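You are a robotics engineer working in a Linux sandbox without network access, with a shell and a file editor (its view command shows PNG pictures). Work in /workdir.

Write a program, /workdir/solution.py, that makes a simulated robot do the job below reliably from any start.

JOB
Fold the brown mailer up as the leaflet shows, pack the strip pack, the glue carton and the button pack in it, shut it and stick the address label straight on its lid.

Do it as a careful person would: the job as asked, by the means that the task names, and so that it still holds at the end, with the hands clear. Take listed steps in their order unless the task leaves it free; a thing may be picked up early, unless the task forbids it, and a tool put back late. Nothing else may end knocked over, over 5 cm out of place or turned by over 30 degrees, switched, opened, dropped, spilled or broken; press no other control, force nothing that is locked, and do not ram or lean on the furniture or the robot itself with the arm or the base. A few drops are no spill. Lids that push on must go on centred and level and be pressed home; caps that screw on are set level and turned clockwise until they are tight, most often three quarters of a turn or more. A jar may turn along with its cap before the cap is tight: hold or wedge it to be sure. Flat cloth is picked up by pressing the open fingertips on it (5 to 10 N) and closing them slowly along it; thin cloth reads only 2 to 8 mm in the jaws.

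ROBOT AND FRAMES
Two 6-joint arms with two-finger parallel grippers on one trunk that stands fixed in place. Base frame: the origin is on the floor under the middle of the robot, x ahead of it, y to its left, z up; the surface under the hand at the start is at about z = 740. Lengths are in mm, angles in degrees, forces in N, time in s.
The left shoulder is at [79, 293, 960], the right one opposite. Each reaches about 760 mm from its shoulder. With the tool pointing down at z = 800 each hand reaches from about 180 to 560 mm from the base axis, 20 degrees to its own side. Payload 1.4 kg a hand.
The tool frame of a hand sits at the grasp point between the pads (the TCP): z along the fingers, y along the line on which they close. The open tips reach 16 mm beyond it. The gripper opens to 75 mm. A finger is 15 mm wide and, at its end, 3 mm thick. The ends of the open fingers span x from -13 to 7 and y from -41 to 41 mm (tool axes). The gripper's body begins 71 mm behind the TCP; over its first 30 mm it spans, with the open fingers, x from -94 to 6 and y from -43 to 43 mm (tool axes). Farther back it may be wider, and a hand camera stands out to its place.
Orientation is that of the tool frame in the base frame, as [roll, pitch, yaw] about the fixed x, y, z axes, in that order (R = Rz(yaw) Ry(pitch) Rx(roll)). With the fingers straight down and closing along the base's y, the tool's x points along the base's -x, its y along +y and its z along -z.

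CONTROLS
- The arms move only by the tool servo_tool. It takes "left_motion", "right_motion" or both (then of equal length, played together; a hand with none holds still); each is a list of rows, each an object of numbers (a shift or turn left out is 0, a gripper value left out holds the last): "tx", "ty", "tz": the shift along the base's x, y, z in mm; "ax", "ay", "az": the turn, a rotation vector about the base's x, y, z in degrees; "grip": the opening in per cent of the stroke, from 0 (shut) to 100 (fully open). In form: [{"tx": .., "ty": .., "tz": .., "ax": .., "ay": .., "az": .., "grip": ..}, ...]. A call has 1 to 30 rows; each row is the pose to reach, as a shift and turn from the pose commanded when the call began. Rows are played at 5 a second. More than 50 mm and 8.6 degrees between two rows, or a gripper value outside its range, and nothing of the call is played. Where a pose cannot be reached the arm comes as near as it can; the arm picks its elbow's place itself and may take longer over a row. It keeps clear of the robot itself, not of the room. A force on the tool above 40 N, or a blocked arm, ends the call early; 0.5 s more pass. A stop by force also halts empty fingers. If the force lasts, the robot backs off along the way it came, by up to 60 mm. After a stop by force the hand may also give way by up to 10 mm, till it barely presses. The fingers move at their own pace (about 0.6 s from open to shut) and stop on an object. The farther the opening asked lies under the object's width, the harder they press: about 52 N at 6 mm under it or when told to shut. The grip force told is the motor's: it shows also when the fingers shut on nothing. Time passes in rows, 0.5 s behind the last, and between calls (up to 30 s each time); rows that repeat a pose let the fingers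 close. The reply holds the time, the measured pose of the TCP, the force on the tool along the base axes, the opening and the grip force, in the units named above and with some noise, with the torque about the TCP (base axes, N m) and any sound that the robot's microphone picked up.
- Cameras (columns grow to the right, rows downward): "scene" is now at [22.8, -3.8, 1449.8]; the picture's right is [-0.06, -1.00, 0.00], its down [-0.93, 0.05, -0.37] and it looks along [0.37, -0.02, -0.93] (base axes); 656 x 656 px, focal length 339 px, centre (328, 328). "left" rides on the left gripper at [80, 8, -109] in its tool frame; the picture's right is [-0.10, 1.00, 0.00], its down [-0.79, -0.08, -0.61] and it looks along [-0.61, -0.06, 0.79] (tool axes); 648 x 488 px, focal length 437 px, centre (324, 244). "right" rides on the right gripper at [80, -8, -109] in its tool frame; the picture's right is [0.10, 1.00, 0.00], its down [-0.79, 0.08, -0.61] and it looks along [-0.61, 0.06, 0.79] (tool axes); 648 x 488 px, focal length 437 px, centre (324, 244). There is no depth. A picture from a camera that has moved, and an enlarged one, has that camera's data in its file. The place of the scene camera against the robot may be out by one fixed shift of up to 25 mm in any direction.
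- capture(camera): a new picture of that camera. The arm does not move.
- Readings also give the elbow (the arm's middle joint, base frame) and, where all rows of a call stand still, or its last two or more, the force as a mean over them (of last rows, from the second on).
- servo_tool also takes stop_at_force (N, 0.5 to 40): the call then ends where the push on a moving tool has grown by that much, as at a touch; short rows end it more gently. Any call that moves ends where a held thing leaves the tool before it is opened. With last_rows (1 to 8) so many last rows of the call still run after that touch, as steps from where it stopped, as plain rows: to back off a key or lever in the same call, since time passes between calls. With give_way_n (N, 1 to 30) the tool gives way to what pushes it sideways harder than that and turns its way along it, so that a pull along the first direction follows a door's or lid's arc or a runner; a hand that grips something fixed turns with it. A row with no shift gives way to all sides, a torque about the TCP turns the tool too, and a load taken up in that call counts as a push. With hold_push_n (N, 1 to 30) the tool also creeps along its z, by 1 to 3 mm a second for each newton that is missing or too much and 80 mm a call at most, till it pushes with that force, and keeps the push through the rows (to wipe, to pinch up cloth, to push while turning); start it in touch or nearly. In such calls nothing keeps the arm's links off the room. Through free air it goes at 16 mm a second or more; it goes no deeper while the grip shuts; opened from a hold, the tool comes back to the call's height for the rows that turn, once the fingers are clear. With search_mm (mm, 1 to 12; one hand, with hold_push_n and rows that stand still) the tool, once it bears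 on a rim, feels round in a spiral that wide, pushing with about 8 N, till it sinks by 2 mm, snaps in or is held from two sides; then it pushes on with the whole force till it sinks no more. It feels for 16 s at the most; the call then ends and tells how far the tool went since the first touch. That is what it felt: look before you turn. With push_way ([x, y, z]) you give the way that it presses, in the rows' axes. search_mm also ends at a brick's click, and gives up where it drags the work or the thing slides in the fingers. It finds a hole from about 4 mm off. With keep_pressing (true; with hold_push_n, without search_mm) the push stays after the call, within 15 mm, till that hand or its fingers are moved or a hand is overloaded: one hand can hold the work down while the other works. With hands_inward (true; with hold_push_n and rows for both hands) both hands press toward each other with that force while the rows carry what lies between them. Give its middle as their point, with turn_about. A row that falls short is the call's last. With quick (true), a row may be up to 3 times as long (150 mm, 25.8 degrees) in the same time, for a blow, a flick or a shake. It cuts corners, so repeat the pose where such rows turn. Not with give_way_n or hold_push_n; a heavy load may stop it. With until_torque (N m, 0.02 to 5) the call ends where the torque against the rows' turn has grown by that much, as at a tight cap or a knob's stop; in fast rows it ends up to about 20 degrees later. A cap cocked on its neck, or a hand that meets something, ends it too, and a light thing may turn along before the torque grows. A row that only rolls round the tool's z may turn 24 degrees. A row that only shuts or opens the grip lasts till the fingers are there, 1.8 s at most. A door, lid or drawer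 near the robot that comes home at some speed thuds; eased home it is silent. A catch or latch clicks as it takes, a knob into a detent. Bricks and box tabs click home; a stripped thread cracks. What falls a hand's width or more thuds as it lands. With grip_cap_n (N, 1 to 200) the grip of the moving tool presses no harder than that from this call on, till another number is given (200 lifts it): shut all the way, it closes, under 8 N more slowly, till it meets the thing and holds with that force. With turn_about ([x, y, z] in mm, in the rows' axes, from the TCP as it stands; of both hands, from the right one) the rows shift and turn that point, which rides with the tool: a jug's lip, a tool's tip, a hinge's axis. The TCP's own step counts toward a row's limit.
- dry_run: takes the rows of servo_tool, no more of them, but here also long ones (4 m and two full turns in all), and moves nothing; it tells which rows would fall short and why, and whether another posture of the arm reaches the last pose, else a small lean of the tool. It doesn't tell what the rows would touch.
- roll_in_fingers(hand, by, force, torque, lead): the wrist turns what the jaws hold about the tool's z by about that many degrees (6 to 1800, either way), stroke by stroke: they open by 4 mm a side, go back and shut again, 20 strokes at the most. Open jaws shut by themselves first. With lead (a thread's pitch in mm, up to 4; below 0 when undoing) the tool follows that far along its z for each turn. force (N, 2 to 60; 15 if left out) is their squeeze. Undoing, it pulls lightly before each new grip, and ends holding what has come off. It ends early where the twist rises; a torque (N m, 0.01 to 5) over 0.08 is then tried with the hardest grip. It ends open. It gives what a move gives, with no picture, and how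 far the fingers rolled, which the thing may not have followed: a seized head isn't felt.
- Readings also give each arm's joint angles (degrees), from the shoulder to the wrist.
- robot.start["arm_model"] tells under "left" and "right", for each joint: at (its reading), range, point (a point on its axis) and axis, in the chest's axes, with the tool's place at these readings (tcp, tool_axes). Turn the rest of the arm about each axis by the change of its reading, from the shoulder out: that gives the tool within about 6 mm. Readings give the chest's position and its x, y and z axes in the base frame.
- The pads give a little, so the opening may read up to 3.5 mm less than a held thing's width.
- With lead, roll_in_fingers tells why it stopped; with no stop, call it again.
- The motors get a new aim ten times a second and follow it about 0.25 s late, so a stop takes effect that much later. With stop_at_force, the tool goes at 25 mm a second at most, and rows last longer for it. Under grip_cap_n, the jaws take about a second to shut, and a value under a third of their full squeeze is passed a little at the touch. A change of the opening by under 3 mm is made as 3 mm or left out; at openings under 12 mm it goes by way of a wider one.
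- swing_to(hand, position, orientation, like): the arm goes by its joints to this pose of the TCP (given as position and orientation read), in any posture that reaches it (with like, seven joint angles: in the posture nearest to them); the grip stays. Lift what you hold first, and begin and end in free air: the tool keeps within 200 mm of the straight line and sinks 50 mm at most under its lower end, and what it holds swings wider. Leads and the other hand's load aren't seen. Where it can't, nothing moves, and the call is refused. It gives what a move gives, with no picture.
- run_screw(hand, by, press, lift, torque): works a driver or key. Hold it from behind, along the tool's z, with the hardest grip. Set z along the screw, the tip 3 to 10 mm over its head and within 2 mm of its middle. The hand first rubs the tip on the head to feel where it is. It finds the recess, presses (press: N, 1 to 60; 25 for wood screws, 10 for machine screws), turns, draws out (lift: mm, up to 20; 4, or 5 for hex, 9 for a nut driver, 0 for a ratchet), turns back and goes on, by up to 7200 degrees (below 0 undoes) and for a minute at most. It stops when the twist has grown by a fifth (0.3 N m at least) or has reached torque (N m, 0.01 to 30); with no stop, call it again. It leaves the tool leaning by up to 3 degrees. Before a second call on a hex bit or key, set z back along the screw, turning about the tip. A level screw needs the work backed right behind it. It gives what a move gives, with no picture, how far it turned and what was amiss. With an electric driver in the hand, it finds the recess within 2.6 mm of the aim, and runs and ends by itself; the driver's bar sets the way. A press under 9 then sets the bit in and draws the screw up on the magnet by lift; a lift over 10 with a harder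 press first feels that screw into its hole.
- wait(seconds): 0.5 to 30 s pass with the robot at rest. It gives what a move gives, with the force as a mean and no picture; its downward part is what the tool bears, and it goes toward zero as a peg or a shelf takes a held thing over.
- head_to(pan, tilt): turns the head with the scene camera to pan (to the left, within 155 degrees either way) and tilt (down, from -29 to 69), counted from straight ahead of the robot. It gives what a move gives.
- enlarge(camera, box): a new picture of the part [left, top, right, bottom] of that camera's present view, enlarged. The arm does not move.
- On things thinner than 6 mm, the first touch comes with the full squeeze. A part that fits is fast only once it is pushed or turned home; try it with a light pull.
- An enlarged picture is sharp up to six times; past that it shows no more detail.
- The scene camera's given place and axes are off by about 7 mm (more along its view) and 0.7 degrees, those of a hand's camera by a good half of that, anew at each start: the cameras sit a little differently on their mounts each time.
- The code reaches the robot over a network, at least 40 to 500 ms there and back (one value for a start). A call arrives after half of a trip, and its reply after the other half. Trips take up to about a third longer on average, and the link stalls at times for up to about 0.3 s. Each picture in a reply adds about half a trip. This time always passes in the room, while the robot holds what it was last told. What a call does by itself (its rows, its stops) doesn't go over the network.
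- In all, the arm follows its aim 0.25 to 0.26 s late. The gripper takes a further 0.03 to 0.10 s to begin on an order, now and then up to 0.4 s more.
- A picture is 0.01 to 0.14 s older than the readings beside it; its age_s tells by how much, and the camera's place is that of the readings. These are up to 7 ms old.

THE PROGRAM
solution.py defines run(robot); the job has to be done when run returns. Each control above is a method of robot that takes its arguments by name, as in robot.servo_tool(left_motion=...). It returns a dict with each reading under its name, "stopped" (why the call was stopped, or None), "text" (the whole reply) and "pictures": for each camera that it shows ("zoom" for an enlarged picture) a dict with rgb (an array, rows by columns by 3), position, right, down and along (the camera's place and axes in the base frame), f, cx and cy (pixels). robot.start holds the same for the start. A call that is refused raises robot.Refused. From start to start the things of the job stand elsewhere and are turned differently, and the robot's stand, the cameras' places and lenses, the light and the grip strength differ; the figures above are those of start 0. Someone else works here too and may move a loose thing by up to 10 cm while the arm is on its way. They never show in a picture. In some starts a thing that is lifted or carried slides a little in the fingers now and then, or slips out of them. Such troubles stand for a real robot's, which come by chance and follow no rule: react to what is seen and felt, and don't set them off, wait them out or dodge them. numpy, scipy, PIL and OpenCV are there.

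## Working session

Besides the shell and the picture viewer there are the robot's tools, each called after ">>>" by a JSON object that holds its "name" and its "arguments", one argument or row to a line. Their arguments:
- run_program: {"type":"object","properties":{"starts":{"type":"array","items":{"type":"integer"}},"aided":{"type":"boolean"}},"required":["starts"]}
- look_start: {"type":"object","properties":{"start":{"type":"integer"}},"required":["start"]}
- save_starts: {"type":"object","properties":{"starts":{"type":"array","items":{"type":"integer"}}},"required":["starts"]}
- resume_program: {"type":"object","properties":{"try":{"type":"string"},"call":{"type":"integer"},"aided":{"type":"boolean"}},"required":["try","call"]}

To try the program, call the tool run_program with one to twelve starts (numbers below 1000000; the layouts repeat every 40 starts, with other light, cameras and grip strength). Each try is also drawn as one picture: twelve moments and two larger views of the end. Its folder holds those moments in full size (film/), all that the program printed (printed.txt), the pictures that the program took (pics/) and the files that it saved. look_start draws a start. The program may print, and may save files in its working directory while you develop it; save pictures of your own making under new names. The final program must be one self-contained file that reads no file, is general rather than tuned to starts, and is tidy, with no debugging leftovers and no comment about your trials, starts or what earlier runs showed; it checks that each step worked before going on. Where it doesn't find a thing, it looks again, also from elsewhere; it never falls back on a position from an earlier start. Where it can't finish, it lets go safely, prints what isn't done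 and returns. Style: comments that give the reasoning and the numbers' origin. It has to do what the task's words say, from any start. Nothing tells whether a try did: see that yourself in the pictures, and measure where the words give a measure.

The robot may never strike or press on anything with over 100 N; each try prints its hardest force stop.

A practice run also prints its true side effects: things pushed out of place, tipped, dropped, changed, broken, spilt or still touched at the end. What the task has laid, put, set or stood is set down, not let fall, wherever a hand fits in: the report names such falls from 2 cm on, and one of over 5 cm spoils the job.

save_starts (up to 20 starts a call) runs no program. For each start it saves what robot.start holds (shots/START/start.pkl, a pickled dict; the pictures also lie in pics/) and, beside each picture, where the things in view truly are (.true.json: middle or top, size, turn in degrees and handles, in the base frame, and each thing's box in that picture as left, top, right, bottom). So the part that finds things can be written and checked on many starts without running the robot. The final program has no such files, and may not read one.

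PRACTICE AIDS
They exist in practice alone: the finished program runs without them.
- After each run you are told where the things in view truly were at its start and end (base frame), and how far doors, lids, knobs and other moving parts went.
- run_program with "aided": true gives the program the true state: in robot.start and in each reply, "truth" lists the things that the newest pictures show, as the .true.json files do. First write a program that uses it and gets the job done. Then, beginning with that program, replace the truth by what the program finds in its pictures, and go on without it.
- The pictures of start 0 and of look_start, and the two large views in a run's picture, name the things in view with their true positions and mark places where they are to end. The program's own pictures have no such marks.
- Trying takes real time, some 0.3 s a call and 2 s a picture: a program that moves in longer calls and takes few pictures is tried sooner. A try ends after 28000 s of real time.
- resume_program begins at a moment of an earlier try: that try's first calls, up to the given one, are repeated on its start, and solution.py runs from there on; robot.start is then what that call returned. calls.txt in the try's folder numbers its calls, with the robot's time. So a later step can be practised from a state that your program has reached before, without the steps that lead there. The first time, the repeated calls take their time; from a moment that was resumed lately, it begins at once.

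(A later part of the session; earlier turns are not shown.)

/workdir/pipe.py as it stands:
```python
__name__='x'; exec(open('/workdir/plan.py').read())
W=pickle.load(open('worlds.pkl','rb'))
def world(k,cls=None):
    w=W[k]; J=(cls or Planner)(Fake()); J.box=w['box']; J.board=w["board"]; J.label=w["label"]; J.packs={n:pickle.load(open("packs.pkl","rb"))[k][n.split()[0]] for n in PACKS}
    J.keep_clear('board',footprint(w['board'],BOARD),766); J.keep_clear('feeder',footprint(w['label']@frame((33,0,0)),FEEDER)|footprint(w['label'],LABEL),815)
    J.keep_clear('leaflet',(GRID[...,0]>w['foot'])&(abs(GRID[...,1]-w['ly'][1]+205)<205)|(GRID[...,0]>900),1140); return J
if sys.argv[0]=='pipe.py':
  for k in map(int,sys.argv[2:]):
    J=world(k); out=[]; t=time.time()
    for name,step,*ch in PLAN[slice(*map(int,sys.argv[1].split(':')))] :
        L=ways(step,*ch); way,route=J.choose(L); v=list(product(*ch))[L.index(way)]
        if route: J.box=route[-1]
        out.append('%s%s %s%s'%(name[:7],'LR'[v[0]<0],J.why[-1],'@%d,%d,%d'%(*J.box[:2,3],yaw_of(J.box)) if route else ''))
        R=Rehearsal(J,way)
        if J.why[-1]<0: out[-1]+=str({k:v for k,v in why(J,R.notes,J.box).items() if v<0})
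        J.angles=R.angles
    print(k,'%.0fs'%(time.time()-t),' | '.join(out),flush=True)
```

```bash
cd /workdir; cat src/a_geom.py src/b_arm.py
```

```text
import re
from contextlib import suppress
from copy import copy
from functools import lru_cache, partial
from itertools import product
import time

import cv2
import numpy as np
from scipy.ndimage import binary_dilation, binary_fill_holes, distance_transform_edt, label as label_patches
from scipy.optimize import least_squares
from scipy.spatial.transform import Rotation

inv, norm = np.linalg.inv, np.linalg.norm
SIDES = LEFT, RIGHT = 1, -1     # a hand is named by the sign of y on its side
TABLE = 740.0


class Failed(Exception):
    """A step did not work; the text says which."""


# ---------------------------------------------------------------- geometry (mm, degrees)

def turn(vector):
    return cv2.Rodrigues(np.radians(np.asarray(vector, float)))[0]


def turn_vector(matrix):
    return Rotation.from_matrix(matrix).as_rotvec(degrees=True)


def frame(origin=(0, 0, 0), axes=np.eye(3)):
    pose = np.eye(4)
    pose[:3, :3], pose[:3, 3] = axes, origin
    return pose


def flat(x, y, yaw, z=TABLE):
    return frame((x, y, z), turn((0, 0, yaw)))


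def yaw_of(pose):
    return np.degrees(np.arctan2(pose[1, 0], pose[0, 0]))


def carry(pose, points):
    return np.asarray(points, float) @ pose[:3, :3].T + pose[:3, 3]


def unit(vector):
    return np.asarray(vector, float) / norm(vector)


def cos(angle):
    return np.cos(np.radians(angle))


def sin(angle):
    return np.sin(np.radians(angle))


def span(start, end, step):
    return np.linspace(start, end, int(np.ceil(abs(end - start) / step)) + 1)


def blend(a, b, share):
    """The pose that lies this share of the way from a to b."""
    twist = turn_vector(b[:3, :3] @ a[:3, :3].T)
    return frame(a[:3, 3] + share * (b[:3, 3] - a[:3, 3]), turn(share * twist) @ a[:3, :3])


def rows_needed(a, b, step, twist):
    far = norm(b[:3, 3] - a[:3, 3]) / step
    return int(np.ceil(max(far, norm(turn_vector(b[:3, :3] @ a[:3, :3].T)) / twist, 0.1)))


CELL = 4.0      # mm between the points of a view from above
GRID = np.stack(np.meshgrid(np.arange(100, 1000, CELL), np.arange(-760, 760, CELL), indexing='ij'), 2)


def at_height(points, z):
    return np.concatenate([points, np.full((*np.shape(points)[:-1], 1), z)], -1)


def nudged(pose, change):
    return pose @ frame(change[:3], turn(change[3:]))


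def on_map(values, points):
    cells = np.clip(np.round((points[..., :2] - GRID[0, 0]) / CELL), 0, np.array(values.shape) - 1)
    return values[tuple(np.moveaxis(cells.astype(int), -1, 0))]


# ---------------------------------------------------------------- the mailer
# Its frame: origin on the table under the middle of the floor panel, u (x) toward the lid,
# v (y) to the left. The outlines are those of the flat blank, measured in the pictures.

CARD = 2.8
FLOOR_U, FLOOR_V = 66.5, 108.3
LID_END = 269.1     # u of the tuck flap's crease
LID_TOP = 74        # height of the shut box


def both_halves(half):
    half = np.array(half, float)
    return np.vstack([half, (half * [1, -1])[::-1]])


def rectangle(length, width):
    return both_halves([(-length / 2, width / 2), (length / 2, width / 2)])


def blank():
    """name: (parent, a point of the crease, its axis, outline). Paired panels are (name, side)."""
    panels = {
        'floor': (None, None, None, both_halves([(-66.5, 108.3), (66.5, 108.3)])),
        'front': ('floor', (-66.5, 0), (0, 1), both_halves([(-139, 105), (-66.5, 105)])),
        'back': ('floor', (66.5, 0), (0, -1), both_halves([(66.5, 105), (139.6, 105)])),
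        'lid': ('back', (139.6, 0), (0, -1), both_halves([(139.6, 97.6), (269.1, 97.6)])),
        'tuck': ('lid', (269.1, 0), (0, -1),
                 both_halves([(269.1, 93), (315, 93), (326, 90), (333, 82), (335.5, 71)]))}
    ear = np.array([(69.5, 105), (137.5, 105), (134.5, 142), (121.5, 166), (73, 166), (69.5, 163)])
    wing = [(142, 97.6), (263, 97.6), (240, 161.5), (195, 161.5), (172, 145), (157, 131),
            (148, 119), (143.5, 108)]
    for s in (LEFT, RIGHT):
        for name, parent, crease, outline in (
                ('front ear', 'front', 105, ear * [-1, 1]), ('back ear', 'back', 105, ear),
                ('wing', 'lid', 97.6, wing),
                ('outer', 'floor', 108.3, [(-68, 108.3), (68, 108.3), (68, 181.3), (-68, 181.3)]),
                ('top', ('outer', s), 181.3, [(-64, 181.3), (64, 181.3), (64, 188.2), (-64, 188.2)]),
                ('inner', ('top', s), 188.2, [(-64, 188.2), (64, 188.2), (61.3, 258), (-61.3, 258)])):
            panels[name, s] = (parent, (0, s * crease), (s, 0), np.array(outline, float) * [1, s])
    return panels


PANELS = blank()


@lru_cache(200)
def crease(name, angle):
    """The motion that folds a panel of the flat blank by this angle."""
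    _, point, axis, _ = PANELS[name]
    pivot, fold = np.array([*point, CARD / 2]), turn(np.array([*axis, 0]) * angle)
    return frame(pivot - fold @ pivot, fold)


def panel_frames(pose, angles):
    # With its back crease bent a little the blank may rest on its lid, the floor tilted up.
    frames = {'floor': pose @ crease('back', -angles.get('tilt', 0))}
    for name, (parent, *_) in PANELS.items():
        if parent:
            frames[name] = frames[parent] @ crease(name, angles.get(name, 0))
    return frames


def outward(outline):
    """Unit normals of a convex outline's edges, pointing out."""
    along = np.roll(outline, -1, 0) - outline
    normals = along[:, ::-1] * [1, -1] / norm(along, axis=1)[:, None]
    return normals * np.sign(np.sum(normals * (outline - outline.mean(0)), 1))[:, None]


def slab_distance(pose, outline, thickness, points):
    """From points to a convex outline that is thickened along its frame's z (never too large)."""
    local, normals = carry(inv(pose), points), outward(outline)
    beside = (local[..., :2] @ normals.T - np.sum(normals * outline, 1)).max(-1)
    above = np.abs(local[..., 2] - thickness / 2) - thickness / 2
    return np.hypot(np.maximum(beside, 0), np.maximum(above, 0))


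# ---------------------------------------------------------------- one arm

JOINTS = [0, 1, 3, 4, 5, 6]     # the third of the seven readings is no joint
TIP = 16.0                      # the fingertips lie this far beyond the TCP
# Friction makes each joint trail its command by this much (measured in free moves).
LAG = np.array([0.35, 1.3, 0.95, 1.15, 1.1, 0.85])
# N m per radian with which the joints pull toward their command.
STIFFNESS = np.array([80, 80, 80, 10, 10, 10.0])
NOTHING = np.zeros((0, 3))


def hand_balls(gap):
    """Balls (x, y, z, radius) in the tool frame that cover the gripper and its camera."""
    balls = [(x, y, -63, 14) for x in (-82, -57, -31, -6) for y in (-32, -11, 11, 32)]
    balls += [(-44, 0, -95, 32), (-44, 0, -125, 32), (-80, 0, -90, 20), (-44, 0, -166, 40),
              (80, 0, -115, 20), (45, 0, -115, 9), (15, 0, -115, 9)]
    # A finger is a wedge: straight on the camera's side, sloping at 45 degrees on the other.
    for z, back, thick, count in ((14, -4, 2.5, 2), (6, -12, 4, 2), (-4, -22, 7, 3),
                                  (-14, -33, 12, 3), (-26, -48, 17, 3), (-41, -85, 24, 4)):
        balls += [(x, side * (gap + thick) / 2, z, thick / 2) for side in (1, -1)
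                  for x in np.linspace(back + thick / 2, 7 - thick / 2, count)]
    return np.array(balls, float)


class Arm:
    """Kinematics of one arm, for many postures at once, as it is read and as it truly stands."""

    load = NOTHING      # corners of what the hand carries, in the tool frame
    adrift = True       # whether its command is known only roughly

    def __init__(self, side, start):
        self.name = 'left' if side == LEFT else 'right'
        model, chest = start['arm_model'][self.name], np.array(start['chest position'])
        self.zero = np.array(model['at'])[JOINTS]
        self.limits = np.array(model['range'])[JOINTS].T
        self.points = np.array(model['point'])[JOINTS] + chest
        self.axes = np.array([unit(model['axis'][j]) for j in JOINTS])
        self.home = frame(model['tcp'] + chest, turn(turn_vector(np.array(model['tool_axes']).T)))
        # Rows: joint offsets, sag per N m of weight, shift and turn of the foot and of the camera.
        self.error = np.zeros((4, 6))
        self.gap = start[self.name + '_finger_gap']
        self.resync(start)

    def joints(self, reading):
        return np.array(reading[self.name + '_joint angles'])[JOINTS]

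    def resync(self, reading):
        """Take the command to be where the arm stands."""
        self.aim = self.ordered = self.joints(reading)
        self.drag = np.zeros(6)
        self.command = self.nominal(self.aim)[0][0]

    def nominal(self, q):
        """Tool poses, joint points and joint axes by the robot's own model."""
        q = np.atleast_2d(q)
        spin, shift = np.tile(np.eye(3), (len(q), 1, 1)), np.zeros((len(q), 3))
        points, axes = [], []
        for point, axis, angle in zip(self.points, self.axes, (q - self.zero).T):
            points.append(spin @ point + shift)
            axes.append(spin @ axis)
            skew = np.cross(np.eye(3), axis)
            spin = spin @ (np.eye(3) + sin(angle)[:, None, None] * skew
                           + (1 - cos(angle))[:, None, None] * (skew @ skew))
            shift = points[-1] - spin @ point
        poses = np.tile(np.eye(4), (len(q), 1, 1))
        poses[:, :3, :3], poses[:, :3, 3] = spin, shift
        return poses @ self.home, np.stack(points, 1), np.stack(axes, 1)

    def true(self, q, error=None):
        """The same with the calibrated errors."""
        offset, sag, foot = (self.error if error is None else error)[:3]
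        poses, points, axes = self.nominal(q)
        # Rough masses (kg) of the links beyond each joint: only the load's shape matters.
        centres = [points[:, 1:3].mean(1), points[:, 2:4].mean(1), points[:, 4], points[:, 5],
                   (poses @ [-35, 0, -100, 1])[:, :3]]
        weight = np.zeros((len(poses), 6))
        for last, (mass, centre) in enumerate(zip((1.2, 0.9, 0.45, 0.4, 0.75), centres), 2):
            lever = np.cross(axes[:, :last], centre[:, None] - points[:, :last])
            weight[:, :last] -= 9.81e-3 * mass * lever[..., 2]
        poses, points, axes = self.nominal(q + offset + sag * weight)
        base = frame(self.points[0] + foot[:3], turn(foot[3:])) @ frame(-self.points[0])
        return base @ poses, carry(base, points), axes @ base[:3, :3].T

    def camera(self, q, given, error=None):
        """The true pose of the hand's camera, from the one that comes with its picture."""
        error = self.error if error is None else error
        return nudged(np.squeeze(self.true(q, error)[0] @ inv(self.nominal(q)[0])) @ given, error[3])

    def solve(self, goals):
        """Joint readings at which the tool truly has these poses, and by how much it misses."""
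        goals = np.array(goals)
        out = goals[:, :2, 3] - self.points[0, :2]
        q = np.tile([0, 35, 90, 50, 90, 0.0], (len(goals), 1))
        q[:, 0] = -np.degrees(np.arctan2(out[:, 1], out[:, 0]))
        short, busy = np.full(len(q), np.inf), np.arange(len(q))
        for _ in range(30):
            poses, points, axes = self.true(q[busy])
            twist = turn_vector(goals[busy, :3, :3] @ poses[:, :3, :3].transpose(0, 2, 1))
            # A degree of twist counts like 3 mm.
            miss = np.hstack([goals[busy, :3, 3] - poses[:, :3, 3], 3 * twist])
            slope = np.concatenate([np.radians(np.cross(axes, poses[:, None, :3, 3] - points)),
                                    3 * axes], 2)
            step = np.linalg.solve(slope @ slope.transpose(0, 2, 1) + 0.02 * np.eye(6),
                                   slope @ miss[..., None])[..., 0]
            step /= np.maximum(1, np.abs(step).max(1, keepdims=True) / 30)
            moved = np.clip(q[busy] + step, self.limits[0] + 3, self.limits[1] - 3) - q[busy]
            q[busy], short[busy] = q[busy] + moved, norm(miss, axis=1)
            busy = busy[np.abs(moved).max(1) > 0.05]
            if not len(busy):
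                break
        return q, short

    def slack(self, q, miss):
        """How far these postures are from the joints' limits, a degree counting like 3 mm.
        A nearly straight elbow is hard to steer."""
        angles = np.minimum(q - self.limits[0] - (4, 4, 22, 4, 4, 4), self.limits[1] - 4 - q).min(1)
        return np.where(miss > 1, -10 - miss, 3 * angles)

    def balls(self, q, gap, as_read=False):
        """Centres (postures, balls, 3) and radii of balls round hand, wrist and both long links."""
        poses, points, axes = self.nominal(q) if as_read else self.true(q)
        hand = np.vstack([hand_balls(gap), np.insert(self.load, 3, 4, 1)])
        motor = points[:, 4] - 27 * axes[:, 4]
        links = [points[:, j] + share * (points[:, j - 1] - points[:, j])
                 for j in (3, 2) for share in (0, 0.2, 0.4, 0.6, 0.8)]
        centres = hand[:, :3] @ poses[:, :3, :3].transpose(0, 2, 1) + poses[:, None, :3, 3]
        centres = np.concatenate([centres, np.stack([points[:, 4], motor, *links], 1)], 1)
        return centres, np.r_[hand[:, 3], 38, 40, [45] * len(links)]

    def levers(self, q):
        """Metres that the fingertips move for a radian of each joint, and the joints' axes."""
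        poses, points, axes = self.nominal(q)
        return np.cross(axes, (poses @ [0, 0, TIP, 1])[:, None, :3] - points) / 1000, axes

    def give(self, way):
        """Millimetres by which a newton along this direction holds the fingertips back."""
        return 1000 * np.sum((self.levers(self.aim)[0] @ way) ** 2 / STIFFNESS)

    def wind(self, q, force):
        """How far the joints' commands must lie beyond q for the fingertips to push with force."""
        levers, axes = self.levers(q)
        wind = np.degrees(np.sum(levers * np.reshape(force, (-1, 1, 3)), 2) / STIFFNESS)
        # A tool that stands some 25 degrees off its command counts as blocked.
        return wind / np.maximum(1, norm(wind[:, None] @ axes, axis=2) / 21)

    def order(self, q, force):
        """The pose to command so that the joints come to q and the fingertips push with force."""
        # A joint that has moved 0.1 degrees one way is sliding that way against its friction.
        self.drag = np.clip(self.drag + (q - self.aim) / 0.1, -1, 1)
        self.aim = q
        self.ordered = np.clip(q + LAG * self.drag + self.wind(q, force)[0],
                               self.limits[0] + 0.3, self.limits[1] - 0.3)
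        return self.nominal(self.ordered)[0][0]

    def row(self, pose, gap):
        """The row of servo_tool that commands this pose."""
        change = np.r_[pose[:3, 3] - self.command[:3, 3],
                       turn_vector(pose[:3, :3] @ self.command[:3, :3].T)]
        row = dict(zip(('tx', 'ty', 'tz', 'ax', 'ay', 'az'), change.tolist()))
        if gap is not None:
            row['grip'] = float(np.clip(gap / 0.75, 0, 100))
        return row
```

```bash
cd /workdir; cat src/c_rig.py src/k_job.py src/x_dev.py
```

```text
# ---------------------------------------------------------------- moving both arms

TO_ROBOT, OUTWARD = (-1, 0, 0), (0, 1, 0)


def lean(sideways, forward=0):
    """Direction of a left hand's fingers that lean inward and away from the robot."""
    return np.array([sin(forward) * cos(sideways), -sin(sideways), -cos(forward) * cos(sideways)])


def tool(point, fingers, camera, offset=(2, 0, TIP)):
    """Tool pose with its point `offset` at `point`, given where fingers and camera side face."""
    z = unit(fingers)
    y = unit(np.cross(z, camera))
    axes = np.c_[np.cross(y, z), y, z]
    return frame(point - axes @ offset, axes)


def mirrored(side, pose):
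    """Poses are written for the left hand; this gives the same for either."""
    flip = np.diag([1, side, 1, 1])
    return flip @ pose @ flip


def raised(pose, height):
    return frame((0, 0, height)) @ pose


def backed(pose, distance):
    return pose @ frame((0, 0, -distance))


def between(ours, theirs):
    """The clearance between two arms' balls; the small ones at the fingertips are left out."""
    (a, ra), (b, rb) = ((centres[:, radii > 8], radii[radii > 8]) for centres, radii in (ours, theirs))
    squares = np.sum(a * a, 2)[..., None] + np.sum(b * b, 2)[:, None] - 2 * a @ b.transpose(0, 2, 1)
    return ((np.sqrt(np.abs(squares)) - rb).min(2) - ra).min(1)


def from_plate(centres, radii):
    """The plate that carries the arms reaches to x = 160, at z = 840 to 862; the hands must also
    keep 60 mm from the shoulders that stand on it."""
    x, y, z = np.moveaxis(centres, 2, 0)
    plate = np.hypot(np.maximum(x - 160, 0), np.maximum(np.abs(z - 851) - 11, 0)) - radii
    shoulder = norm([x - 60, np.abs(y) - 300, z - 960], axis=0) - 60 - radii
    return np.minimum(plate[:, :-5].min(1), shoulder[:, :-12].min(1))


def from_mailer(centres, radii, angles):
    return np.min([(slab_distance(pose, PANELS[name][3], CARD, centres) - radii).min(1)
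                   for name, pose in panel_frames(np.eye(4), angles).items()], 0)


class Rig:
    """The two arms, what is known to stand round them, and the ways to move them."""

    clicks = 0      # heard so far
    holder = None   # (side, force) of a hand that presses the mailer on the table

    def __init__(self, robot):
        self.robot, self.reading = robot, robot.start
        self.arms = {side: Arm(side, robot.start) for side in (LEFT, RIGHT)}
        self.box = None         # the mailer's pose
        self.angles = {}        # and the angles of its creases
        self.obstacles = {}     # name: (map of the distance from it, height of its top)
        self.scene_error = np.eye(4)
        self.cards = {}         # camera: the card's colour in its pictures
        self.packs = {}         # name: pose

    def pose(self, side):
        """Where the tool is meant to stand."""
        return self.arms[side].true(self.arms[side].aim)[0][0]

    def actual(self, side):
        arm = self.arms[side]
        return arm.true(arm.joints(self.reading))[0][0]

    def gap(self, side):
        return self.reading[self.arms[side].name + '_finger_gap']

    def expect(self, condition, trouble):
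        if not condition:
            raise Failed(trouble)

    def play(self, sides, postures, gap=None, force=(0, 0, 0)):
        """Take one arm, or a pair, through these postures; gap and force may change by row."""
        if np.isscalar(sides):
            sides, postures = [sides], [postures]
        count = len(postures[0])
        forces = np.broadcast_to(force, (len(sides), count, 3))
        goals = [{side: (self.arms[side].order(q[k], push[k]), width)
                  for side, q, push in zip(sides, postures, forces)}
                 for k, width in enumerate(np.broadcast_to(gap, count))]
        if self.holder and self.holder[0] in sides:
            self.holder = None
        if self.holder:
            # The table's friction alone does not hold the card: the holder pushes back as well.
            side, down = self.holder
            for goal, push in zip(goals, forces[0]):
                goal[side] = (self.arms[side].order(self.arms[side].aim, (*-0.7 * push[:2], -down)), None)
        while goals:
            goals = self.send(goals)

    def send(self, goals, **options):
        """One call of servo_tool toward these goals, {side: (pose, gap)}; returns those left."""
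        rows, reached, last = [], [], {side: self.arms[side].command for side in goals[0]}
        for k, goal in enumerate(goals[:30]):
            # servo_tool allows 30 rows of 50 mm and 8.6 degrees.
            parts = max(rows_needed(last[side], goal[side][0], 49, 8.4) for side in goal)
            rows += [{side: (blend(last[side], pose, (n + 1) / parts), gap)
                      for side, (pose, gap) in goal.items()} for n in range(parts)]
            reached += [k] * (parts - 1) + [k + 1]
            last = {side: pose for side, (pose, _) in goal.items()}
        del rows[30:]
        self.reading = self.robot.servo_tool(**{
            self.arms[side].name + '_motion': [self.arms[side].row(*row[side]) for row in rows]
            for side in last}, **options)
        self.clicks += self.reading['text'].count('click')
        for side, (pose, gap) in rows[-1].items():
            self.arms[side].command = pose
            self.arms[side].gap = self.arms[side].gap if gap is None else gap
        why = self.reading['stopped'] or ''
        # Card that slides between the jaws counts as a lost load. That ends the call and takes
        # the push off both hands, so both are sent on to where they were meant to be.
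        slipped = re.search(r'row (\d+).*left the tool', why)
        if slipped:
            holding = {side: (arm.command, None) for side, arm in self.arms.items()}
            for arm in self.arms.values():
                arm.command, arm.adrift = arm.nominal(arm.joints(self.reading))[0][0], True
            done = min(reached[min(int(slipped[1]), len(rows)) - 1], len(goals) - 1)
            return [{**holding, **goal} for goal in goals[done:]]
        if why or 'short by' in self.reading['text']:
            for side in self.arms if why else last:
                self.arms[side].resync(self.reading)
                self.arms[side].adrift = True
            self.holder = None
            raise Failed('an arm was stopped on its way')
        return goals[reached[len(rows) - 1]:]

    def follow(self, side, poses, gap=None, force=(0, 0, 0)):
        postures, miss = self.arms[side].solve(poses)
        if miss.max() > 2:
            raise Failed(f'the {self.arms[side].name} arm cannot reach its work')
        self.play(side, postures, gap, force)

    def line(self, side, goal, step=15, gap=None, force=(0, 0, 0)):
        """Straight to the goal, step mm a row."""
        start = self.pose(side)
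        count = rows_needed(start, goal, step, 6)
        self.follow(side, [blend(start, goal, (k + 1) / count) for k in range(count)], gap, force)

    def stay(self, side, gap=None, force=(0, 0, 0), rows=2):
        self.play(side, [self.arms[side].aim] * rows, gap, force)

    def settle(self, side):
        """The joints' friction varies: go on by what the tool still misses. Returns that shift."""
        miss = (self.pose(side) - self.actual(side)) @ (0, 0, TIP, 1)
        if norm(miss) < 3.5:
            return np.eye(4)
        self.line(side, frame(miss[:3]) @ self.pose(side), 6)
        return frame(miss[:3])

    def bear_down(self, side, force):
        self.stay(side, force=(0, 0, -force))
        self.holder = side, force

    def squeeze(self, side, force, rows=4):
        """Shut the jaws with no more than this force, which also caps all later grips."""
        arm = self.arms[side]
        goals = [{side: (arm.command, 0)}] * rows
        while goals:
            goals = self.send(goals, grip_cap_n=force)

    def keep_clear(self, name, cells, top):
        self.obstacles[name] = (CELL * distance_transform_edt(~cells), top)

    def room(self, side, postures, gap):
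        """The clearance of an arm in these postures from each thing round it."""
        balls, other = self.arms[side].balls(postures, gap), self.arms[-side]
        gaps = {'arm': between(balls, other.balls(other.aim, other.gap)), **self.surroundings(*balls),
                'table': (balls[0][..., 2] - balls[1]).min(1) - TABLE}
        if self.box is not None:
            gaps['mailer'] = from_mailer(carry(inv(self.box), balls[0]), balls[1], self.angles)
        return gaps

    def surroundings(self, centres, radii):
        gaps = {'plate': from_plate(centres, radii)}
        for name, (distances, top) in self.obstacles.items():
            gaps[name] = (np.hypot(on_map(distances, centres), np.maximum(centres[..., 2] - top, 0))
                          - radii).min(1)
        return gaps

    def parked(self, side):
        """Beside the mailer and high enough to pass over feeder, packs and side walls."""
        return mirrored(side, tool((330, 390, TABLE + 190), (sin(20), 0, -cos(20)), (-1, 0, 0)))

    def travel(self, side, goal, gap):
        """Through free air to the goal, by the route that keeps best clear of everything."""
        arm, best = self.arms[side], (-np.inf, None)
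        start, width = self.pose(side), max(gap, arm.gap)
        ways = [(0, 0, 0), (0, 0, 50), (0, 0, 110), (-50, 0, 80), (0, side * 70, 60),
                (-60, side * 110, 110)]
        poses = [frame(way) @ end for end in (start, goal) for way in ways]
        stops, miss = arm.solve(poses + [self.parked(side)])
        if miss[len(ways)] > 2:
            raise Failed(f'the {arm.name} arm cannot reach its work')
        stops[0] = arm.aim
        routes = [[0, k, *via, k + len(ways), len(ways)] for via in ([], [-1]) for k in range(len(ways))]
        for route in routes:
            path = [arm.aim]
            for q in stops[route[1:]]:
                path += list(np.linspace(path[-1], q, int(np.ceil(np.abs(q - path[-1]).max() / 5)) + 1)[1:])
            clear = np.min(list(self.room(side, path, width).values()), 0)
            # The arm cuts corners, so 30 mm are asked for, but less near the route's ends.
            tips = arm.true(path)[0][:, :3, 3]
            wanted = np.minimum(30, np.minimum(clear[0] + norm(tips - tips[0], axis=1) / 4,
                                               clear[-1] + norm(tips - tips[-1], axis=1) / 4))
            score = (clear - wanted).min() - len(path) / 10
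            if score > best[0]:
                best = (score, path, clear)
            if (clear - wanted).min() > -1:
                break
        if best[2].min() < min(0, best[2][0], best[2][-1]) - 1:
            raise Failed(f'the {arm.name} arm has no free way')
        self.play(side, best[1], gap)

    def park(self, *sides):
        for side in sides:
            self.travel(side, self.parked(side), self.arms[side].gap)
            self.anchor(side)

    def anchor(self, side):
        """Rows count from the last command, which the start and any stop leave uncertain by some
        millimetres. swing_to, in free air, sets it anew."""
        arm = self.arms[side]
        if arm.adrift:
            angles = Rotation.from_matrix(arm.command[:3, :3]).as_euler('xyz', degrees=True)
            with suppress(self.robot.Refused):
                self.reading = self.robot.swing_to(hand=arm.name, position=arm.command[:3, 3].tolist(),
                                                   orientation=angles.tolist(), like=np.insert(arm.aim, 2, 0).tolist())
                arm.adrift = False


# ---------------------------------------------------------------- the job

TRIES = 4


class Job(Planner):

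    def withdraw(self):
        """After a mishap: let go, and back away along the fingers and upward."""
        for side, arm in self.arms.items():
            if self.pose(side)[2, 3] < TABLE + 250 and rows_needed(self.pose(side), self.parked(side), 60, 30) > 1:
                try:
                    self.stay(side, gap=None if len(arm.load) else max(self.gap(side), 24), rows=3)
                    self.play(side, arm.solve([raised(backed(self.pose(side), 10 * k), 8 * k) for k in range(1, 7)])[0])
                except Failed as trouble:
                    print('While backing away:', trouble)

    def work(self, what, done, creases, step, *choices):
        """Do a step until the scene camera shows it done."""
        for _ in range(TRIES):
            if done():
                return
            try:
                way = self.bring(ways(step, *choices)); print('==',self.reading['t'],what,way.args[0],self.why)
                way(self)
            except Failed as trouble:
                print(f'{what}: {trouble}'); dev_trouble(self)
                self.withdraw()
            self.park(*SIDES)
            self.look(*creases)
        self.expect(done(), f'{what} did not work')

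    def bend(self, name, least, step, *choices):
        self.work(f'Folding {name}', lambda: self.angles.get(name, 0) > least, [name], step, *choices)

    def start(self):
        """The blank is the measure for the calibration, so it must not have been moved meanwhile."""
        for _ in range(3):
            try:
                fit = self.calibrate(self.survey()); print('   calibrated',self.reading['t'],np.percentile(np.abs(fit),[50,90,100]))
                measured = self.box
                self.look()
                self.expect(rows_needed(measured, self.box, 7, 2) == 1, 'the mailer was moved')
                break
            except Failed as trouble:
                print('Calibrating:', trouble)
        else:
            raise Failed('the arms could not be calibrated')
        self.picture()
        self.map_obstacles()
        for name in PACKS:
            self.search_pack(name)

    def fold(self):
        twists = [(10, -28), (15, -45)]
        self.bend('back', 9, Folder.crease_back, SIDES, (15, 22))
        self.bend('front', 12, Folder.crease_front, SIDES, twists[:1], (0, 25))
        self.bend('back', 65, Folder.raise_lid, SIDES, twists, (0, 20), (4, 14))
        self.bend('front', 65, Folder.fold_front, SIDES, [(18, 57), (10, 75)], [72])
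        for s, wall in product(SIDES, ('back', 'front')):
            self.bend((wall + ' ear', s), 65, Folder.fold_ear, [s], [wall])
        for s in SIDES:
            self.work('Rolling a side wall', lambda: s in self.locked, [('outer', s), ('top', s), ('inner', s)],
                      Folder.fold_side, [s], [(55, 42)], (8, 20))

    def pack(self):
        # These tilts and rolls keep the hand clear of the walls and the lid.
        for name, tilt, rolls in zip(PACKS, (-21, -5, 10), ((5, 24), (0, 30), (14, 24))):
            roll = np.clip(self.grasp(name)[3], *rolls)
            self.work(f'Packing the {name}', partial(self.packed, name), [], Packer.put_in, [name], [tilt], [roll, 17])

    def close(self):
        for s in SIDES:
            self.bend(('wing', s), 80, Folder.fold_wing, [s], FRONT_GRIPS, [22])
        self.bend('tuck', 30, Folder.fold_tuck, SIDES, FRONT_GRIPS, (40, 55))
        self.work('Shutting the lid', lambda: self.angles['lid'] > 84 and self.angles['tuck'] > 75, ['lid', 'tuck'],
                  Folder.shut, SIDES, (10, 28), [-10], (15, 25))
        self.angles.update(lid=90, tuck=88)

    def labelled(self):
        """Whether the label is seen on the lid; notes where."""
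        lid = carry(self.box, at_height(rectangle(220, 300), LID_TOP))
        seen = self.spot_label(self.picture(around=lid), TABLE + LID_TOP, self.box, 90)
        if seen is not None:
            self.stuck = inv(self.box) @ seen; print('label',self.stuck[:2,3],yaw_of(self.stuck))
        return seen is not None

    def stick_label(self):
        self.work('Laying the label on', self.labelled, [], Packer.lay_label)
        self.bring(ways(Packer.press_label, SIDES, (20, 35)))(self)
        self.park(*SIDES)


# ================= development hooks (not part of the final program)
import pickle, os, re
JOB=[None]; WALL0=time.time(); WALL=3600
np.set_printoptions(precision=1,suppress=True,linewidth=200)
TN={'front wall':'front','back wall':'back','lid':'lid','tuck flap':'tuck'}
for _s,_n in ((1,'left'),(-1,'right')):
    for _a,_b in (('front ear','front ear'),('back ear','back ear'),('lid wing','wing'),('outer wall','outer'),('wall top','top'),('inner wall','inner')): TN[_n+' '+_a]=(_b,_s)
def short(k): return k if isinstance(k,str) else 'LR'[k[1]<0]+''.join(w[:1 if ' ' in k[0] else 3] for w in k[0].split())
def truth_state(truth):
    d={t['name'].replace('brown mailer','').strip():t for t in truth or []}; ang={TN[k]:t['now'] for k,t in d.items() if k in TN}
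    A=[];B=[]
    if '' in d: A.append((0,0)); B.append(d['']['centre'][:2])
    for k,t in d.items():
        if k in TN and PANELS[TN[k]][0]=='floor': A.append(PANELS[TN[k]][1]); B.append(t['pivot'][:2])
    if len(A)<2: return None,ang,d
    A=np.array(A,float)@[1,1j]; B=np.array(B,float)@[1,1j]; r=np.sum((B-B.mean())*np.conj(A-A.mean())); r/=abs(r); c=B.mean()-r*A.mean()
    return flat(c.real,c.imag,np.degrees(np.angle(r))),ang,d
def tell(job,label='',side=None,off=(2,0,16)):
    if type(job.robot).__name__ in('Fake','NoneType'): return
    M,ang,d=truth_state(job.reading.get('truth')); last=job.__dict__.setdefault('told',{}); s=''
    if side: s=str(job.box[:3,:3].T@(carry(job.actual(side),off)-carry(job.pose(side),off)))
    if job.holder: s+=' F%.0f'%norm(job.reading[job.arms[job.holder[0]].name+'_force'])
    if M is not None:
        p=np.r_[M[:2,3],yaw_of(M),d.get('',{}).get('tilt',0)]
        if np.abs(p-last.get('p',1e3)).max()>1: s+=' box'+str(p); last['p']=p
    for k,a in ang.items():
        if abs(a-last.get(k,0))>1.5: s+=' %s=%.0f'%(short(k),a); last[k]=a
    TELL.append('%.0f %s %s'%(job.reading['t'],label,s))
STATES={}; BIG={}
def keep(job):
    JOB[0]=job
    if 't' in job.reading:
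        st={k:v for k,v in job.__dict__.items() if k not in('robot','reading','overview','obstacles') and not callable(v)}
        big=(job.__dict__.get('overview'),dict(job.obstacles)); key=(id(big[0]),*[id(v) for v in big[1].values()]); BIG.setdefault(key,big)
        STATES[job.reading['t']]=(pickle.dumps(st),BIG[key])
def _play(self,*a,_p=Rig.play,**k):
    "play" in self.__dict__ or keep(self)
    try: return _p(self,*a,**k)
    finally:
        "play" in self.__dict__ or keep(self)
Rig.play=_play
def _send(self,goals,_s=Rig.send,**k):
    od={s:a.ordered for s,a in self.arms.items()}
    if time.time()-WALL0>WALL and type(self.robot).__name__!='Fake': raise RuntimeError('wall time')
    try: return _s(self,goals,**k)
    finally:
        note_truth(self)
        if 'left_force' in self.reading: self.devi=[(od[s]-a.joints(self.reading)).round().astype(int).tolist() for s,a in self.arms.items()]+[np.round(self.reading[a.name+'_force']).astype(int).tolist() for a in self.arms.values()]
        for l in self.reading.get('text','').split('\n'):
            if re.search('sound|heard|click|thud|left the tool|short by|stopped|Stopped',l): TELL.append('  !! %s %s'%(self.reading['t'],l[:330 if 'short by' in l else 110]))
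Rig.send=_send
def back(robot,run,t=None,cls=None):
    import glob
    S=pickle.load(open(glob.glob('/workdir/runs/%s*/states.pkl'%run)[0],'rb')); t=robot.start['t'] if type(robot).__name__!='Fake' else t or max(S)
    k=max(x for x in S if x<t+.6); assert t-k<2.5 or type(robot).__name__=="Fake",(k,t)
    cls=cls or Job; job=cls.__new__(cls); job.__dict__.update(pickle.loads(S[k][0])); job.overview,job.obstacles=S[k][1][0],dict(S[k][1][1]); job.robot=robot; job.reading=robot.start; job.told={}; JOB[0]=job; return job
import sys as _sys
for _c in [v for v in list(globals().values()) if isinstance(v,type) and v.__module__==__name__]:
    _c.__module__='sol'
_m=type(_sys)('sol'); _m.__dict__.update(globals()); _sys.modules['sol']=_m
def run(robot):
    import traceback
    try: trial(robot)
    except Exception as e:
        print('FAILED',repr(e),[f.lineno for f in traceback.extract_tb(e.__traceback__)][1:])
        if 'stopped' in repr(e): print(JOB[0].reading['stopped'],[l for l in JOB[0].reading['text'].split('\n') if not re.match(r'(left|right)_(pos|ori|ft|el|gr|fin)|chest|head|t:',l)])
    if JOB[0]: keep(JOB[0])
    pickle.dump(STATES,open('states.pkl','wb')); open('tell.txt','w').write('\n'.join(TELL)); print('cpu %.0f mem %d'%(time.process_time(),__import__('resource').getrusage(0).ru_maxrss/1024))
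def thing(job,name):
    for t in job.reading.get('truth') or []:
        if t['name']==name: return t
def told(job,name):
    t=thing(job,name); print('   ',name,t and (t['centre'],t['size'],t['yaw'],t.get('tilt'),t.get('foot_top_z')))
def zoom(job,point,half=45):
    if type(job.robot).__name__ in('Fake','NoneType'): return
    p=job.__dict__.get('scene') or job.robot.capture(camera='scene')['pictures']['scene']; job.scene={k:v for k,v in p.items() if k!='rgb'}
    c=np.array([p['right'],p['down'],p['along']])@(np.array(point)-p['position']); u,v=c[:2]/c[2]*p['f']+[p['cx'],p['cy']]
    job.reading=dict(job.reading,truth=job.robot.enlarge(camera='scene',box=[int(u-half),int(v-half),int(u+half),int(v+half)]).get('truth'))
LOOKS=[]; TELL=[]
def note_truth(job):
    M,ang,d=truth_state(job.reading.get('truth')); T=job.__dict__.setdefault('true',dict(M=None,angles={},when={}))
    T['angles'].update(ang); T['when'].update({k:job.reading['t'] for k in ang})
    if M is None and '' in d:
        N=flat(*d['']['centre'][:2],d['']['yaw']+90)
        if T['M'] is None or rows_needed(T['M'],N,2.5,1.2)>1: M=N
    if M is not None: T['M']=M; T['tilt']=d.get('',{}).get('tilt',0)
def dev_trouble(job): print('   ',job.reading['t'],(job.reading.get('stopped') or '')[:75],job.__dict__.get('devi'),[l[:150] for l in job.reading.get('text','').split('\n') if 'short' in l][:1])
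def _print(*a,_p=print,**k):
    TELL.append(' '.join(map(str,a))); str(a[0]).startswith(('   ','==')) or _p(*a,**k)
print=_print
def checked_look(job,*creases,_l=Watcher.look):
    if type(job.robot).__name__ in('Fake','NoneType'): return
    got=[]; rb=job.robot; pics=[]; before=(job.box,dict(job.angles)); seen=job.seen
    class R:
        def enlarge(s,**k): got.append(rb.enlarge(**k)); return got[-1]
    def picture(**k): pics.append(Eyes.picture(job,**k)); return pics[-1]
    job.robot=R(); job.picture=picture
    try: _l(job,*creases)
    finally:
        job.robot=rb; del job.picture; shot=got[-1]['pictures']['zoom']; p=pics[-1]
        job.reading=dict(job.reading,truth=got[-1].get('truth')); note_truth(job); M,ang=job.true['M'],job.true['angles']; s=''
        if M is not None:
            if not hasattr(job,'offset'): job.offset=job.box@inv(M)
            d=inv(job.offset@M)@job.box
            if rows_needed(np.eye(4),d,4,1.5)>1: s+=' OFF'+str(np.r_[d[:2,3],yaw_of(d)])
            s+=''.join(' %s:%.0f/%.0f'%(short(k),job.angles[k],a) for k,a in ang.items() if abs(a-job.angles[k])>8 and job.reading['t']-job.true['when'][k]<1 and k[0] not in('top','inner'))
        with open('looks.pks','ab') as f: pickle.dump(dict(t=job.reading['t'],creases=creases,before=before,seen=seen,locked=job.locked,box=job.box,angles=dict(job.angles),true=job.true,pose=p.pose,clear=cv2.imencode('.png',(255*p.clear).astype('u1'))[1],
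            shot=dict(shot,rgb=cv2.imencode('.jpg',shot['rgb'],[1,97])[1]),card=job.cards[None]),f)
    print('   %.0f'%job.reading['t'],np.r_[job.box[:2,3],yaw_of(job.box)].round(),' '.join('%s=%.0f'%(short(k),a) for k,a in job.angles.items() if abs(a-seen.get(k,0))>4 or k in creases),s,'mis%s'%np.round(1000*np.array(job.misfit)) if max(job.misfit)>.01 else '')
Watcher.look=checked_look
```

```bash
cd /workdir; cat src/h_plan.py; cat tb.py; cat dev/r1.py; cat dev/f1.py
```

```text
# ---------------------------------------------------------------- choosing where a step is done

def ways(step, *choices):
    """Every way of calling a step with one value from each of the choices."""
    return [partial(lambda values, rig: step(rig, *values), values) for values in product(*choices)]


class Rehearsal(Packer):
    """Goes through a step without the robot and notes, in the mailer's frame, where the hands go."""

    def __init__(self, rig, step):
        self.robot, self.reading = None, rig.reading
        self.arms = {side: copy(arm) for side, arm in rig.arms.items()}
        self.box, self.angles = np.eye(4), dict(rig.angles)
        self.locked, self.stuck = rig.locked, rig.stuck
        self.hands = {}     # side: (pose, gap, force)
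        self.notes = []     # (side, hands, angles)
        step(self)

    def pose(self, side):
        return self.hands[side][0]

    actual = pose

    def follow(self, side, poses, gap=None, force=(0, 0, 0)):
        gaps, forces = np.broadcast_to(gap, len(poses)), np.broadcast_to(force, (len(poses), 3))
        for pose, width, push in zip(poses, gaps, forces):
            self.hands[side] = (pose, self.hands[side][1] if width is None else width, push)
            # Poses near to one that is noted add nothing, unless a stroke ends there.
            near = (15, 4) if pose is poses[-1] else (30, 10)
            if all(rows_needed(pose, hands[side][0], *near) > 1 or norm(push - hands[side][2]) > 6
                   or hands.get(-side) is not self.hands.get(-side) for s, hands, _ in self.notes if s == side):
                self.notes.append((side, dict(self.hands), dict(self.angles)))

    def travel(self, side, goal, gap):
        self.follow(side, [goal], gap)

    def stay(self, side, gap=None, force=(0, 0, 0), rows=2):
        self.follow(side, [self.pose(side)] * rows, gap, force)

    def park(self, *sides):
        for side in sides:
            self.hands.pop(side, None)

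    def skip(self, *_, **__):
        pass

    squeeze = look = expect = pick = take_label = skip

    def gap(self, side):
        return self.hands[side][1] if side in self.hands else 36


class Planner(Packer):

    def margins(self, note, places):
        """For each place of the mailer, the millimetres to spare at this moment of a rehearsal."""
        side, hands, angles = note
        margins, true, ordered = {}, {}, {}
        for s, (pose, gap, force) in hands.items():
            arm = self.arms[s]
            q, miss = arm.solve(places @ pose)
            wound = q + arm.wind(q, places[:, :3, :3] @ force)
            true[s], ordered[s] = arm.balls(q, gap), arm.balls(wound, gap, as_read=True)
            if s == side:
                beyond = np.minimum(wound - arm.limits[0], arm.limits[1] - wound).min(1)
                margins['joints'] = np.minimum(arm.slack(q, miss), 3 * beyond + 12)
        centres, radii = true[side]
        margins.update({name: gap - 10 for name, gap in self.surroundings(centres, radii).items()})
        wrist = (centres[:, -12:] - places[:, None, :3, 3]) @ places[:, :3, :3]
        margins['wrist'] = from_mailer(wrist, radii[-12:], angles)
        # The robot itself refuses commands that come too near its plate or its other arm.
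        margins['commanded plate'] = from_plate(*ordered[side]) - 18
        if len(hands) == 2:
            margins['arm'] = between(*true.values()) - 10
            margins['commanded arm'] = between(*ordered.values()) - 28
        return margins

    def spare(self, notes, places, least=-10):
        """The least margin of a whole rehearsal at each place; hopeless places drop out early."""
        spare = np.full(len(places), np.inf)
        for k in np.random.default_rng(0).permutation(len(notes)):
            alive = np.flatnonzero(spare > least)
            if len(alive):
                worst = np.min(list(self.margins(notes[k], places[alive]).values()), 0)
                spare[alive] = np.minimum(spare[alive], worst)
        return spare

    def clearance(self, places):
        """Of the mailer in these places from the things round it."""
        angles = self.angles if self.angles.get('back', 0) > 45 else {}
        points = np.vstack([carry(pose, at_height(along_edges(PANELS[name][3], 20)[0], 0))
                            for name, pose in panel_frames(np.eye(4), angles).items()])
        points = points @ places[:, :3, :3].transpose(0, 2, 1) + places[:, None, :3, 3]
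        return np.min([np.hypot(on_map(distances, points), np.maximum(points[..., 2] - top, 0)).min(1)
                       for distances, top in self.obstacles.values()], 0)

    def within_reach(self):
        """A grid of places round the mailer's, their clearance, and in how many steps over the grid
        the mailer can be slid there without touching anything."""
        x, y = self.box[:2, 3]
        turns = np.arange(-130, 131, 4) - 2
        turns = turns[(np.abs(yaw_of(self.box) + turns) < 36) | (turns * (yaw_of(self.box) + turns) <= 0)]
        xs, ys = (np.arange(-n, n + 1) * step for n, step in ((15, 10), (22, 15)))
        xs, ys = xs[np.abs(x + xs - 385) < 105], ys[np.abs(y + ys) < 270]
        xs, ys = np.union1d(xs, 0), np.union1d(ys, 0)
        places = np.array([[[flat(0, 0, yaw_of(self.box) + a)]] for a in turns]) + np.array(
            [[frame((x + dx, y + dy, 0)) - np.eye(4) for dy in ys] for dx in xs])
        clear = np.array([self.clearance(layer.reshape(-1, 4, 4)) for layer in places]).reshape(places.shape[:3])
        reached = (turns == 0)[:, None, None] & (xs == 0)[:, None] & (ys == 0)
        free = clear >= min(10, clear[reached][0])
        steps = np.where(reached, 0, np.inf)
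        for count in range(1, 60):
            reached = binary_dilation(reached, np.ones((3, 3, 3))) & free
            steps[reached & np.isinf(steps)] = count
        return places, clear, steps

    def choose(self, ways):
        """The way of doing a step and the mailer's place for it: (way, places to pass through)."""
        rehearsals = [Rehearsal(self, way).notes for way in ways]
        here = [self.spare(notes, self.box[None], -np.inf)[0] for notes in rehearsals]
        # The mailer drifts in some steps, so it needs room round it too.
        best = (min(max(here), self.clearance(self.box[None])[0] - 18) + 8, ways[np.argmax(here)], None); self.why=(int(best[0]-8),)
        if best[0] < 11:
            places, clear, steps = self.within_reach()
            sparse = np.zeros(steps.shape, bool)
            sparse[::2, ::2, ::2] = True
            cells = np.argwhere(sparse & np.isfinite(steps) & (np.abs(places[..., 1, 0]) < sin(34)))
            index = tuple(cells.T)
            # Short ways are better, and so is the middle, where most steps can be done.
            cost = (0.2 * steps[index] + norm(places[index][:, :2, 3] - (400, 0), axis=1) / 40
                    + 10 * np.abs(places[index][:, 1, 0]))
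            for way, notes in zip(ways, rehearsals):
                spare = np.minimum(self.spare(notes, places[index], max(best[0], -10)), clear[index] - 18)
                score = np.minimum(spare, 18 + spare / 10) - cost + cost.min()
                if score.max() > best[0]:
                    best = (score.max(), way, cells[score.argmax()]); self.why=(int(max(here)),int(spare[score.argmax()]))
        route = []
        cell = best[2]
        while cell is not None and steps[tuple(cell)] > 0:
            route.insert(0, places[tuple(cell)])
            near = np.argwhere(steps == steps[tuple(cell)] - 1)
            near = near[np.abs(near - cell).max(1) == 1]
            cell = near[np.argmax(np.minimum(clear[tuple(near.T)], 30) - norm(near - np.argwhere(steps == 0), axis=1))]
        return best[1], route

    def bring(self, ways):
        """Choose the way of doing a step, and slide the mailer to where that can be done."""
        way, route = self.choose(ways)
        notes = Rehearsal(self, way).notes
        enough, arrived = self.spare(notes, route[-1][None], -np.inf)[0] - 6 if route else None, 0
        for _ in range(8 if route else 0):
            # Straight legs of 110 mm and 30 degrees at most, as far along the route as is free.
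            least = min(10, *self.clearance(np.array([self.box, *route]))) - 3
            for k, goal in enumerate(route[1:]):
                leg = np.array([blend(self.box, goal, share) for share in np.linspace(0, 1, 8)])
                if rows_needed(self.box, goal, 110, 30) > 1 or self.clearance(leg).min() < least:
                    route = route[k:]
                    break
            else:
                route = route[-1:]
            self.shift(route[0]) or self.drag(route[0])
            self.park(*SIDES)
            self.look(); print('   leg',np.r_[route[0][:2,3],yaw_of(route[0])],np.r_[self.box[:2,3],yaw_of(self.box)])
            spare = min(self.spare(notes, self.box[None], -np.inf)[0], self.clearance(self.box[None])[0] - 12)
            # The nearer the place is, the less is asked of it: short slides hardly move the card.
            arrived += len(route) == 1
            if spare > min(enough, 14 - 5 * arrived) or len(route) == 1 and rows_needed(self.box, route[0], 7, 2) == 1:
                break
        return way

    def shift(self, goal):
        """Slide the mailer by one of its walls, if one stands and a hand can reach it."""
        free = [s for s in self.locked if self.angles.get(('wing', s), 0) < 20]
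        grips = ways(Folder.take_front, SIDES, [*FRONT_GRIPS, (30, 0)]) + ways(Folder.take_wall, free, [(22, -5), (35, -15)])
        if self.angles.get('front', 0) < 55 or self.angles.get('lid', 0) > 30:
            return False
        spare = [self.spare(Rehearsal(self, grip).notes, np.array([self.box, goal]), -np.inf).min() for grip in grips]
        if max(spare) < -3:
            return False
        take = grips[np.argmax(spare)]
        take(self)
        side = take.args[0][0]; print('   shift',take.args[0],int(max(spare)))
        grip, self.box = inv(self.box) @ self.pose(side), goal
        self.line(side, goal @ grip, 12)
        self.settle(side)
        self.leave_wall(side)
        return True

    def drag(self, goal, press=10):
        """Slide the mailer under the fingertips of both hands, on the spots that suit best."""
        # The card follows the fingers only after some 8 mm, and then by nine tenths of their way.
        count = rows_needed(self.box, goal, 8, 2.5)
        shares = np.linspace(0, 1.1 + 1 / count, count + 2)
        self.angles['tilt'] = 0
        way = [blend(self.box, goal, share) for share in shares]
        shut = self.angles.get('lid', 0) > 84
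        level = [(pose, PANELS[name][3]) for name, pose in panel_frames(np.eye(4), self.angles).items()
                 if abs(pose[2, 2]) > cos(6)]

        def on_card(place, point):
            around = carry(inv(place), point) + at_height(rectangle(24, 24), 0)
            return np.min([slab_distance(*panel, CARD, around) for panel in level], 0).max() < 5

        def fingertip(side, point):
            forward = ramp(point[0], (380, 10), (620, 40))
            return mirrored(side, tool(point * (1, side, 1), lean(28 if shut else 5, forward), (-0.3, 1, 0)))

        spots = product((-25, 0, 25), [76], [LID_TOP]) if shut else product((-100, -30, 0, 105, 205), (60, 150, 220), [CARD])
        spots = [np.multiply(spot, (1, s, 1)) for spot in spots for s in SIDES]
        spots = np.array([spot for spot in spots
                          if on_card(self.box, carry(self.box, spot)) and on_card(goal, carry(way[-1], spot))])
        self.expect(len(spots), 'the mailer has no level part to slide it by')
        worth, balls = {}, {}
        for side, arm in self.arms.items():
            worth[side] = np.full(len(spots), 25.0)
            for place, fingers in ((self.box, self.box), (goal, way[-1])):
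                poses = np.array([fingertip(side, point) for point in carry(fingers, spots)])
                notes = [(side, {side: (inv(place) @ pose, 0, np.array([0, 0, -press]))}, self.angles) for pose in poses]
                centres, radii = balls[side, place is goal] = arm.balls(arm.solve(poses)[0], 0)
                # All of the hand but its fingertips must be clear of the mailer as well.
                worth[side] = np.min([worth[side], [self.spare([note], place[None], -np.inf)[0] for note in notes],
                                      from_mailer(carry(inv(place), centres[:, radii > 5]), radii[radii > 5], self.angles) - 3], 0)
        pairs = np.array(list(product(range(len(spots)), repeat=2)))
        apart = np.min([between(*((balls[side, end][0][picks], balls[side, end][1]) for side, picks in zip(SIDES, pairs.T)))
                        for end in (False, True)], 0)
        # Spots far apart steer the turn best.
        score = (np.min([worth[LEFT][pairs[:, 0]], worth[RIGHT][pairs[:, 1]], apart - 45], 0)
                 + np.minimum(norm(spots[pairs[:, 0]] - spots[pairs[:, 1]], axis=1), 300) / 30)
        self.expect(score.max() > 0, 'the hands cannot reach the mailer to slide it')
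        paths = [[fingertip(side, carry(place, spot)) for place in way]
                 for side, spot in zip(SIDES, spots[pairs[score.argmax()]])]; print('   spots',spots[pairs[score.argmax()]].ravel(),int(score.max()))
        for side, path in zip(SIDES, paths):
            self.travel(side, raised(path[0], 45), 0)
            self.line(side, path[0], 8)
            self.stay(side, force=(0, 0, -press))
        # The table's friction is about 0.45.
        forces = [[press * (0.45 * unit((path[-1] - path[0])[:3, 3]) - (0, 0, 1))] for path in paths]
        self.play(SIDES, [self.arms[side].solve(path[1:])[0] for side, path in zip(SIDES, paths)], force=forces)
        self.box = goal
        self.play(SIDES, [self.arms[side].solve([raised(path[-1], z) for z in (0, 10, 20, 35)])[0]
                          for side, path in zip(SIDES, paths)])
exec(open('/workdir/pipe.py').read())
def tab(step,angles,*choices,**k):
    J=Planner(Fake()); J.angles=angles
    for v in product(*choices):
        print(v); table(J,Rehearsal(J,lambda r:step(r,*v)).notes,**dict(dict(xs=range(320,481,40)),**k))
def rub(job,s,sideways,fwd,push,lat,follow,top=18):
    self=job; radius, gap = FLOOR_U + 139, 60
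    def at(a, out=0, up=0):
        point = (FLOOR_U - radius * cos(a) - out, 55, radius * sin(a) + up)
        return pad(point, lean(sideways, fwd - follow * a), OUTWARD, gap, (1, 0, 0))
    self.reach(s, at(0, 8, 25), gap)
    self.slide(s, at(0, 6), 6)
    self.stay(s, force=(0, 0, -4))
    self.stroke(s, [at(0, 0, -1)] * 4, force=[(p, -lat * p, -4) for p in (3, 6, push,push)])
    def st():
        M,ang,d=truth_state(self.reading['truth']); P=mirrored(s,inv(self.box)@self.actual(s)); tip=min(carry(P,[(2,-30,16),(2,30,16)]),key=lambda p:p[0])
        b,f=ang.get('back',0),ang.get('front',0); return tip,133*sin(b)+72.5*sin(b+f),b,f,np.degrees(np.arctan2(P[0,2],-P[2,2]))
    t0=st()[0]; out='sw %d fwd %d push %d lat %.1f fol %.1f at %s:'%(sideways,fwd,push,lat,follow,t0)
    for arc in span(0,top,1.5)[1:].reshape(-1,2):
        self.stroke(s, [at(a) for a in arc], force=[push * np.array([cos(a), -lat, -sin(a)]) + min(a / 8, 1.5) * np.array([sin(a), 0, cos(a)]) for a in arc])
        tip,z,b,f,th=st(); out+=' %.0f+%.0f(z%.1f v%.0f th%.0f)'%(b,f,tip[2]-t0[2]-z,tip[1]-t0[1],th)
        if b<.5 and arc[-1]>4: break
    print(out)
    if b>.5: self.stroke(s,[at(a) for a in span(top,6,3)],force=(3,0,0))
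    self.slide(s, at(7, 15), 12); self.slide(s, raised(at(7, 15), 10), 10)
def trial(robot):
    job=back(robot,'092_start66'); s=-1
    job.hold(-s, 108, 35, lean(30, 10), (-0.3, 1, 0), 16)
    for a in ((22,6,9,.3,.6),(8,6,9,.3,.6),(22,6,9,.15,.6),(22,6,7,.3,.6),(22,15,9,.3,.6),(22,15,9,.3,0),(22,25,9,.3,.6),(8,15,9,.15,0)): rub(job,s,*a)
def trial(robot):
    job=Job(robot); job.start(); job.fold(); job.pack(); job.close(); job.stick_label(); told(job,'address label'); print('ALL DONE')
TRIES=3
```

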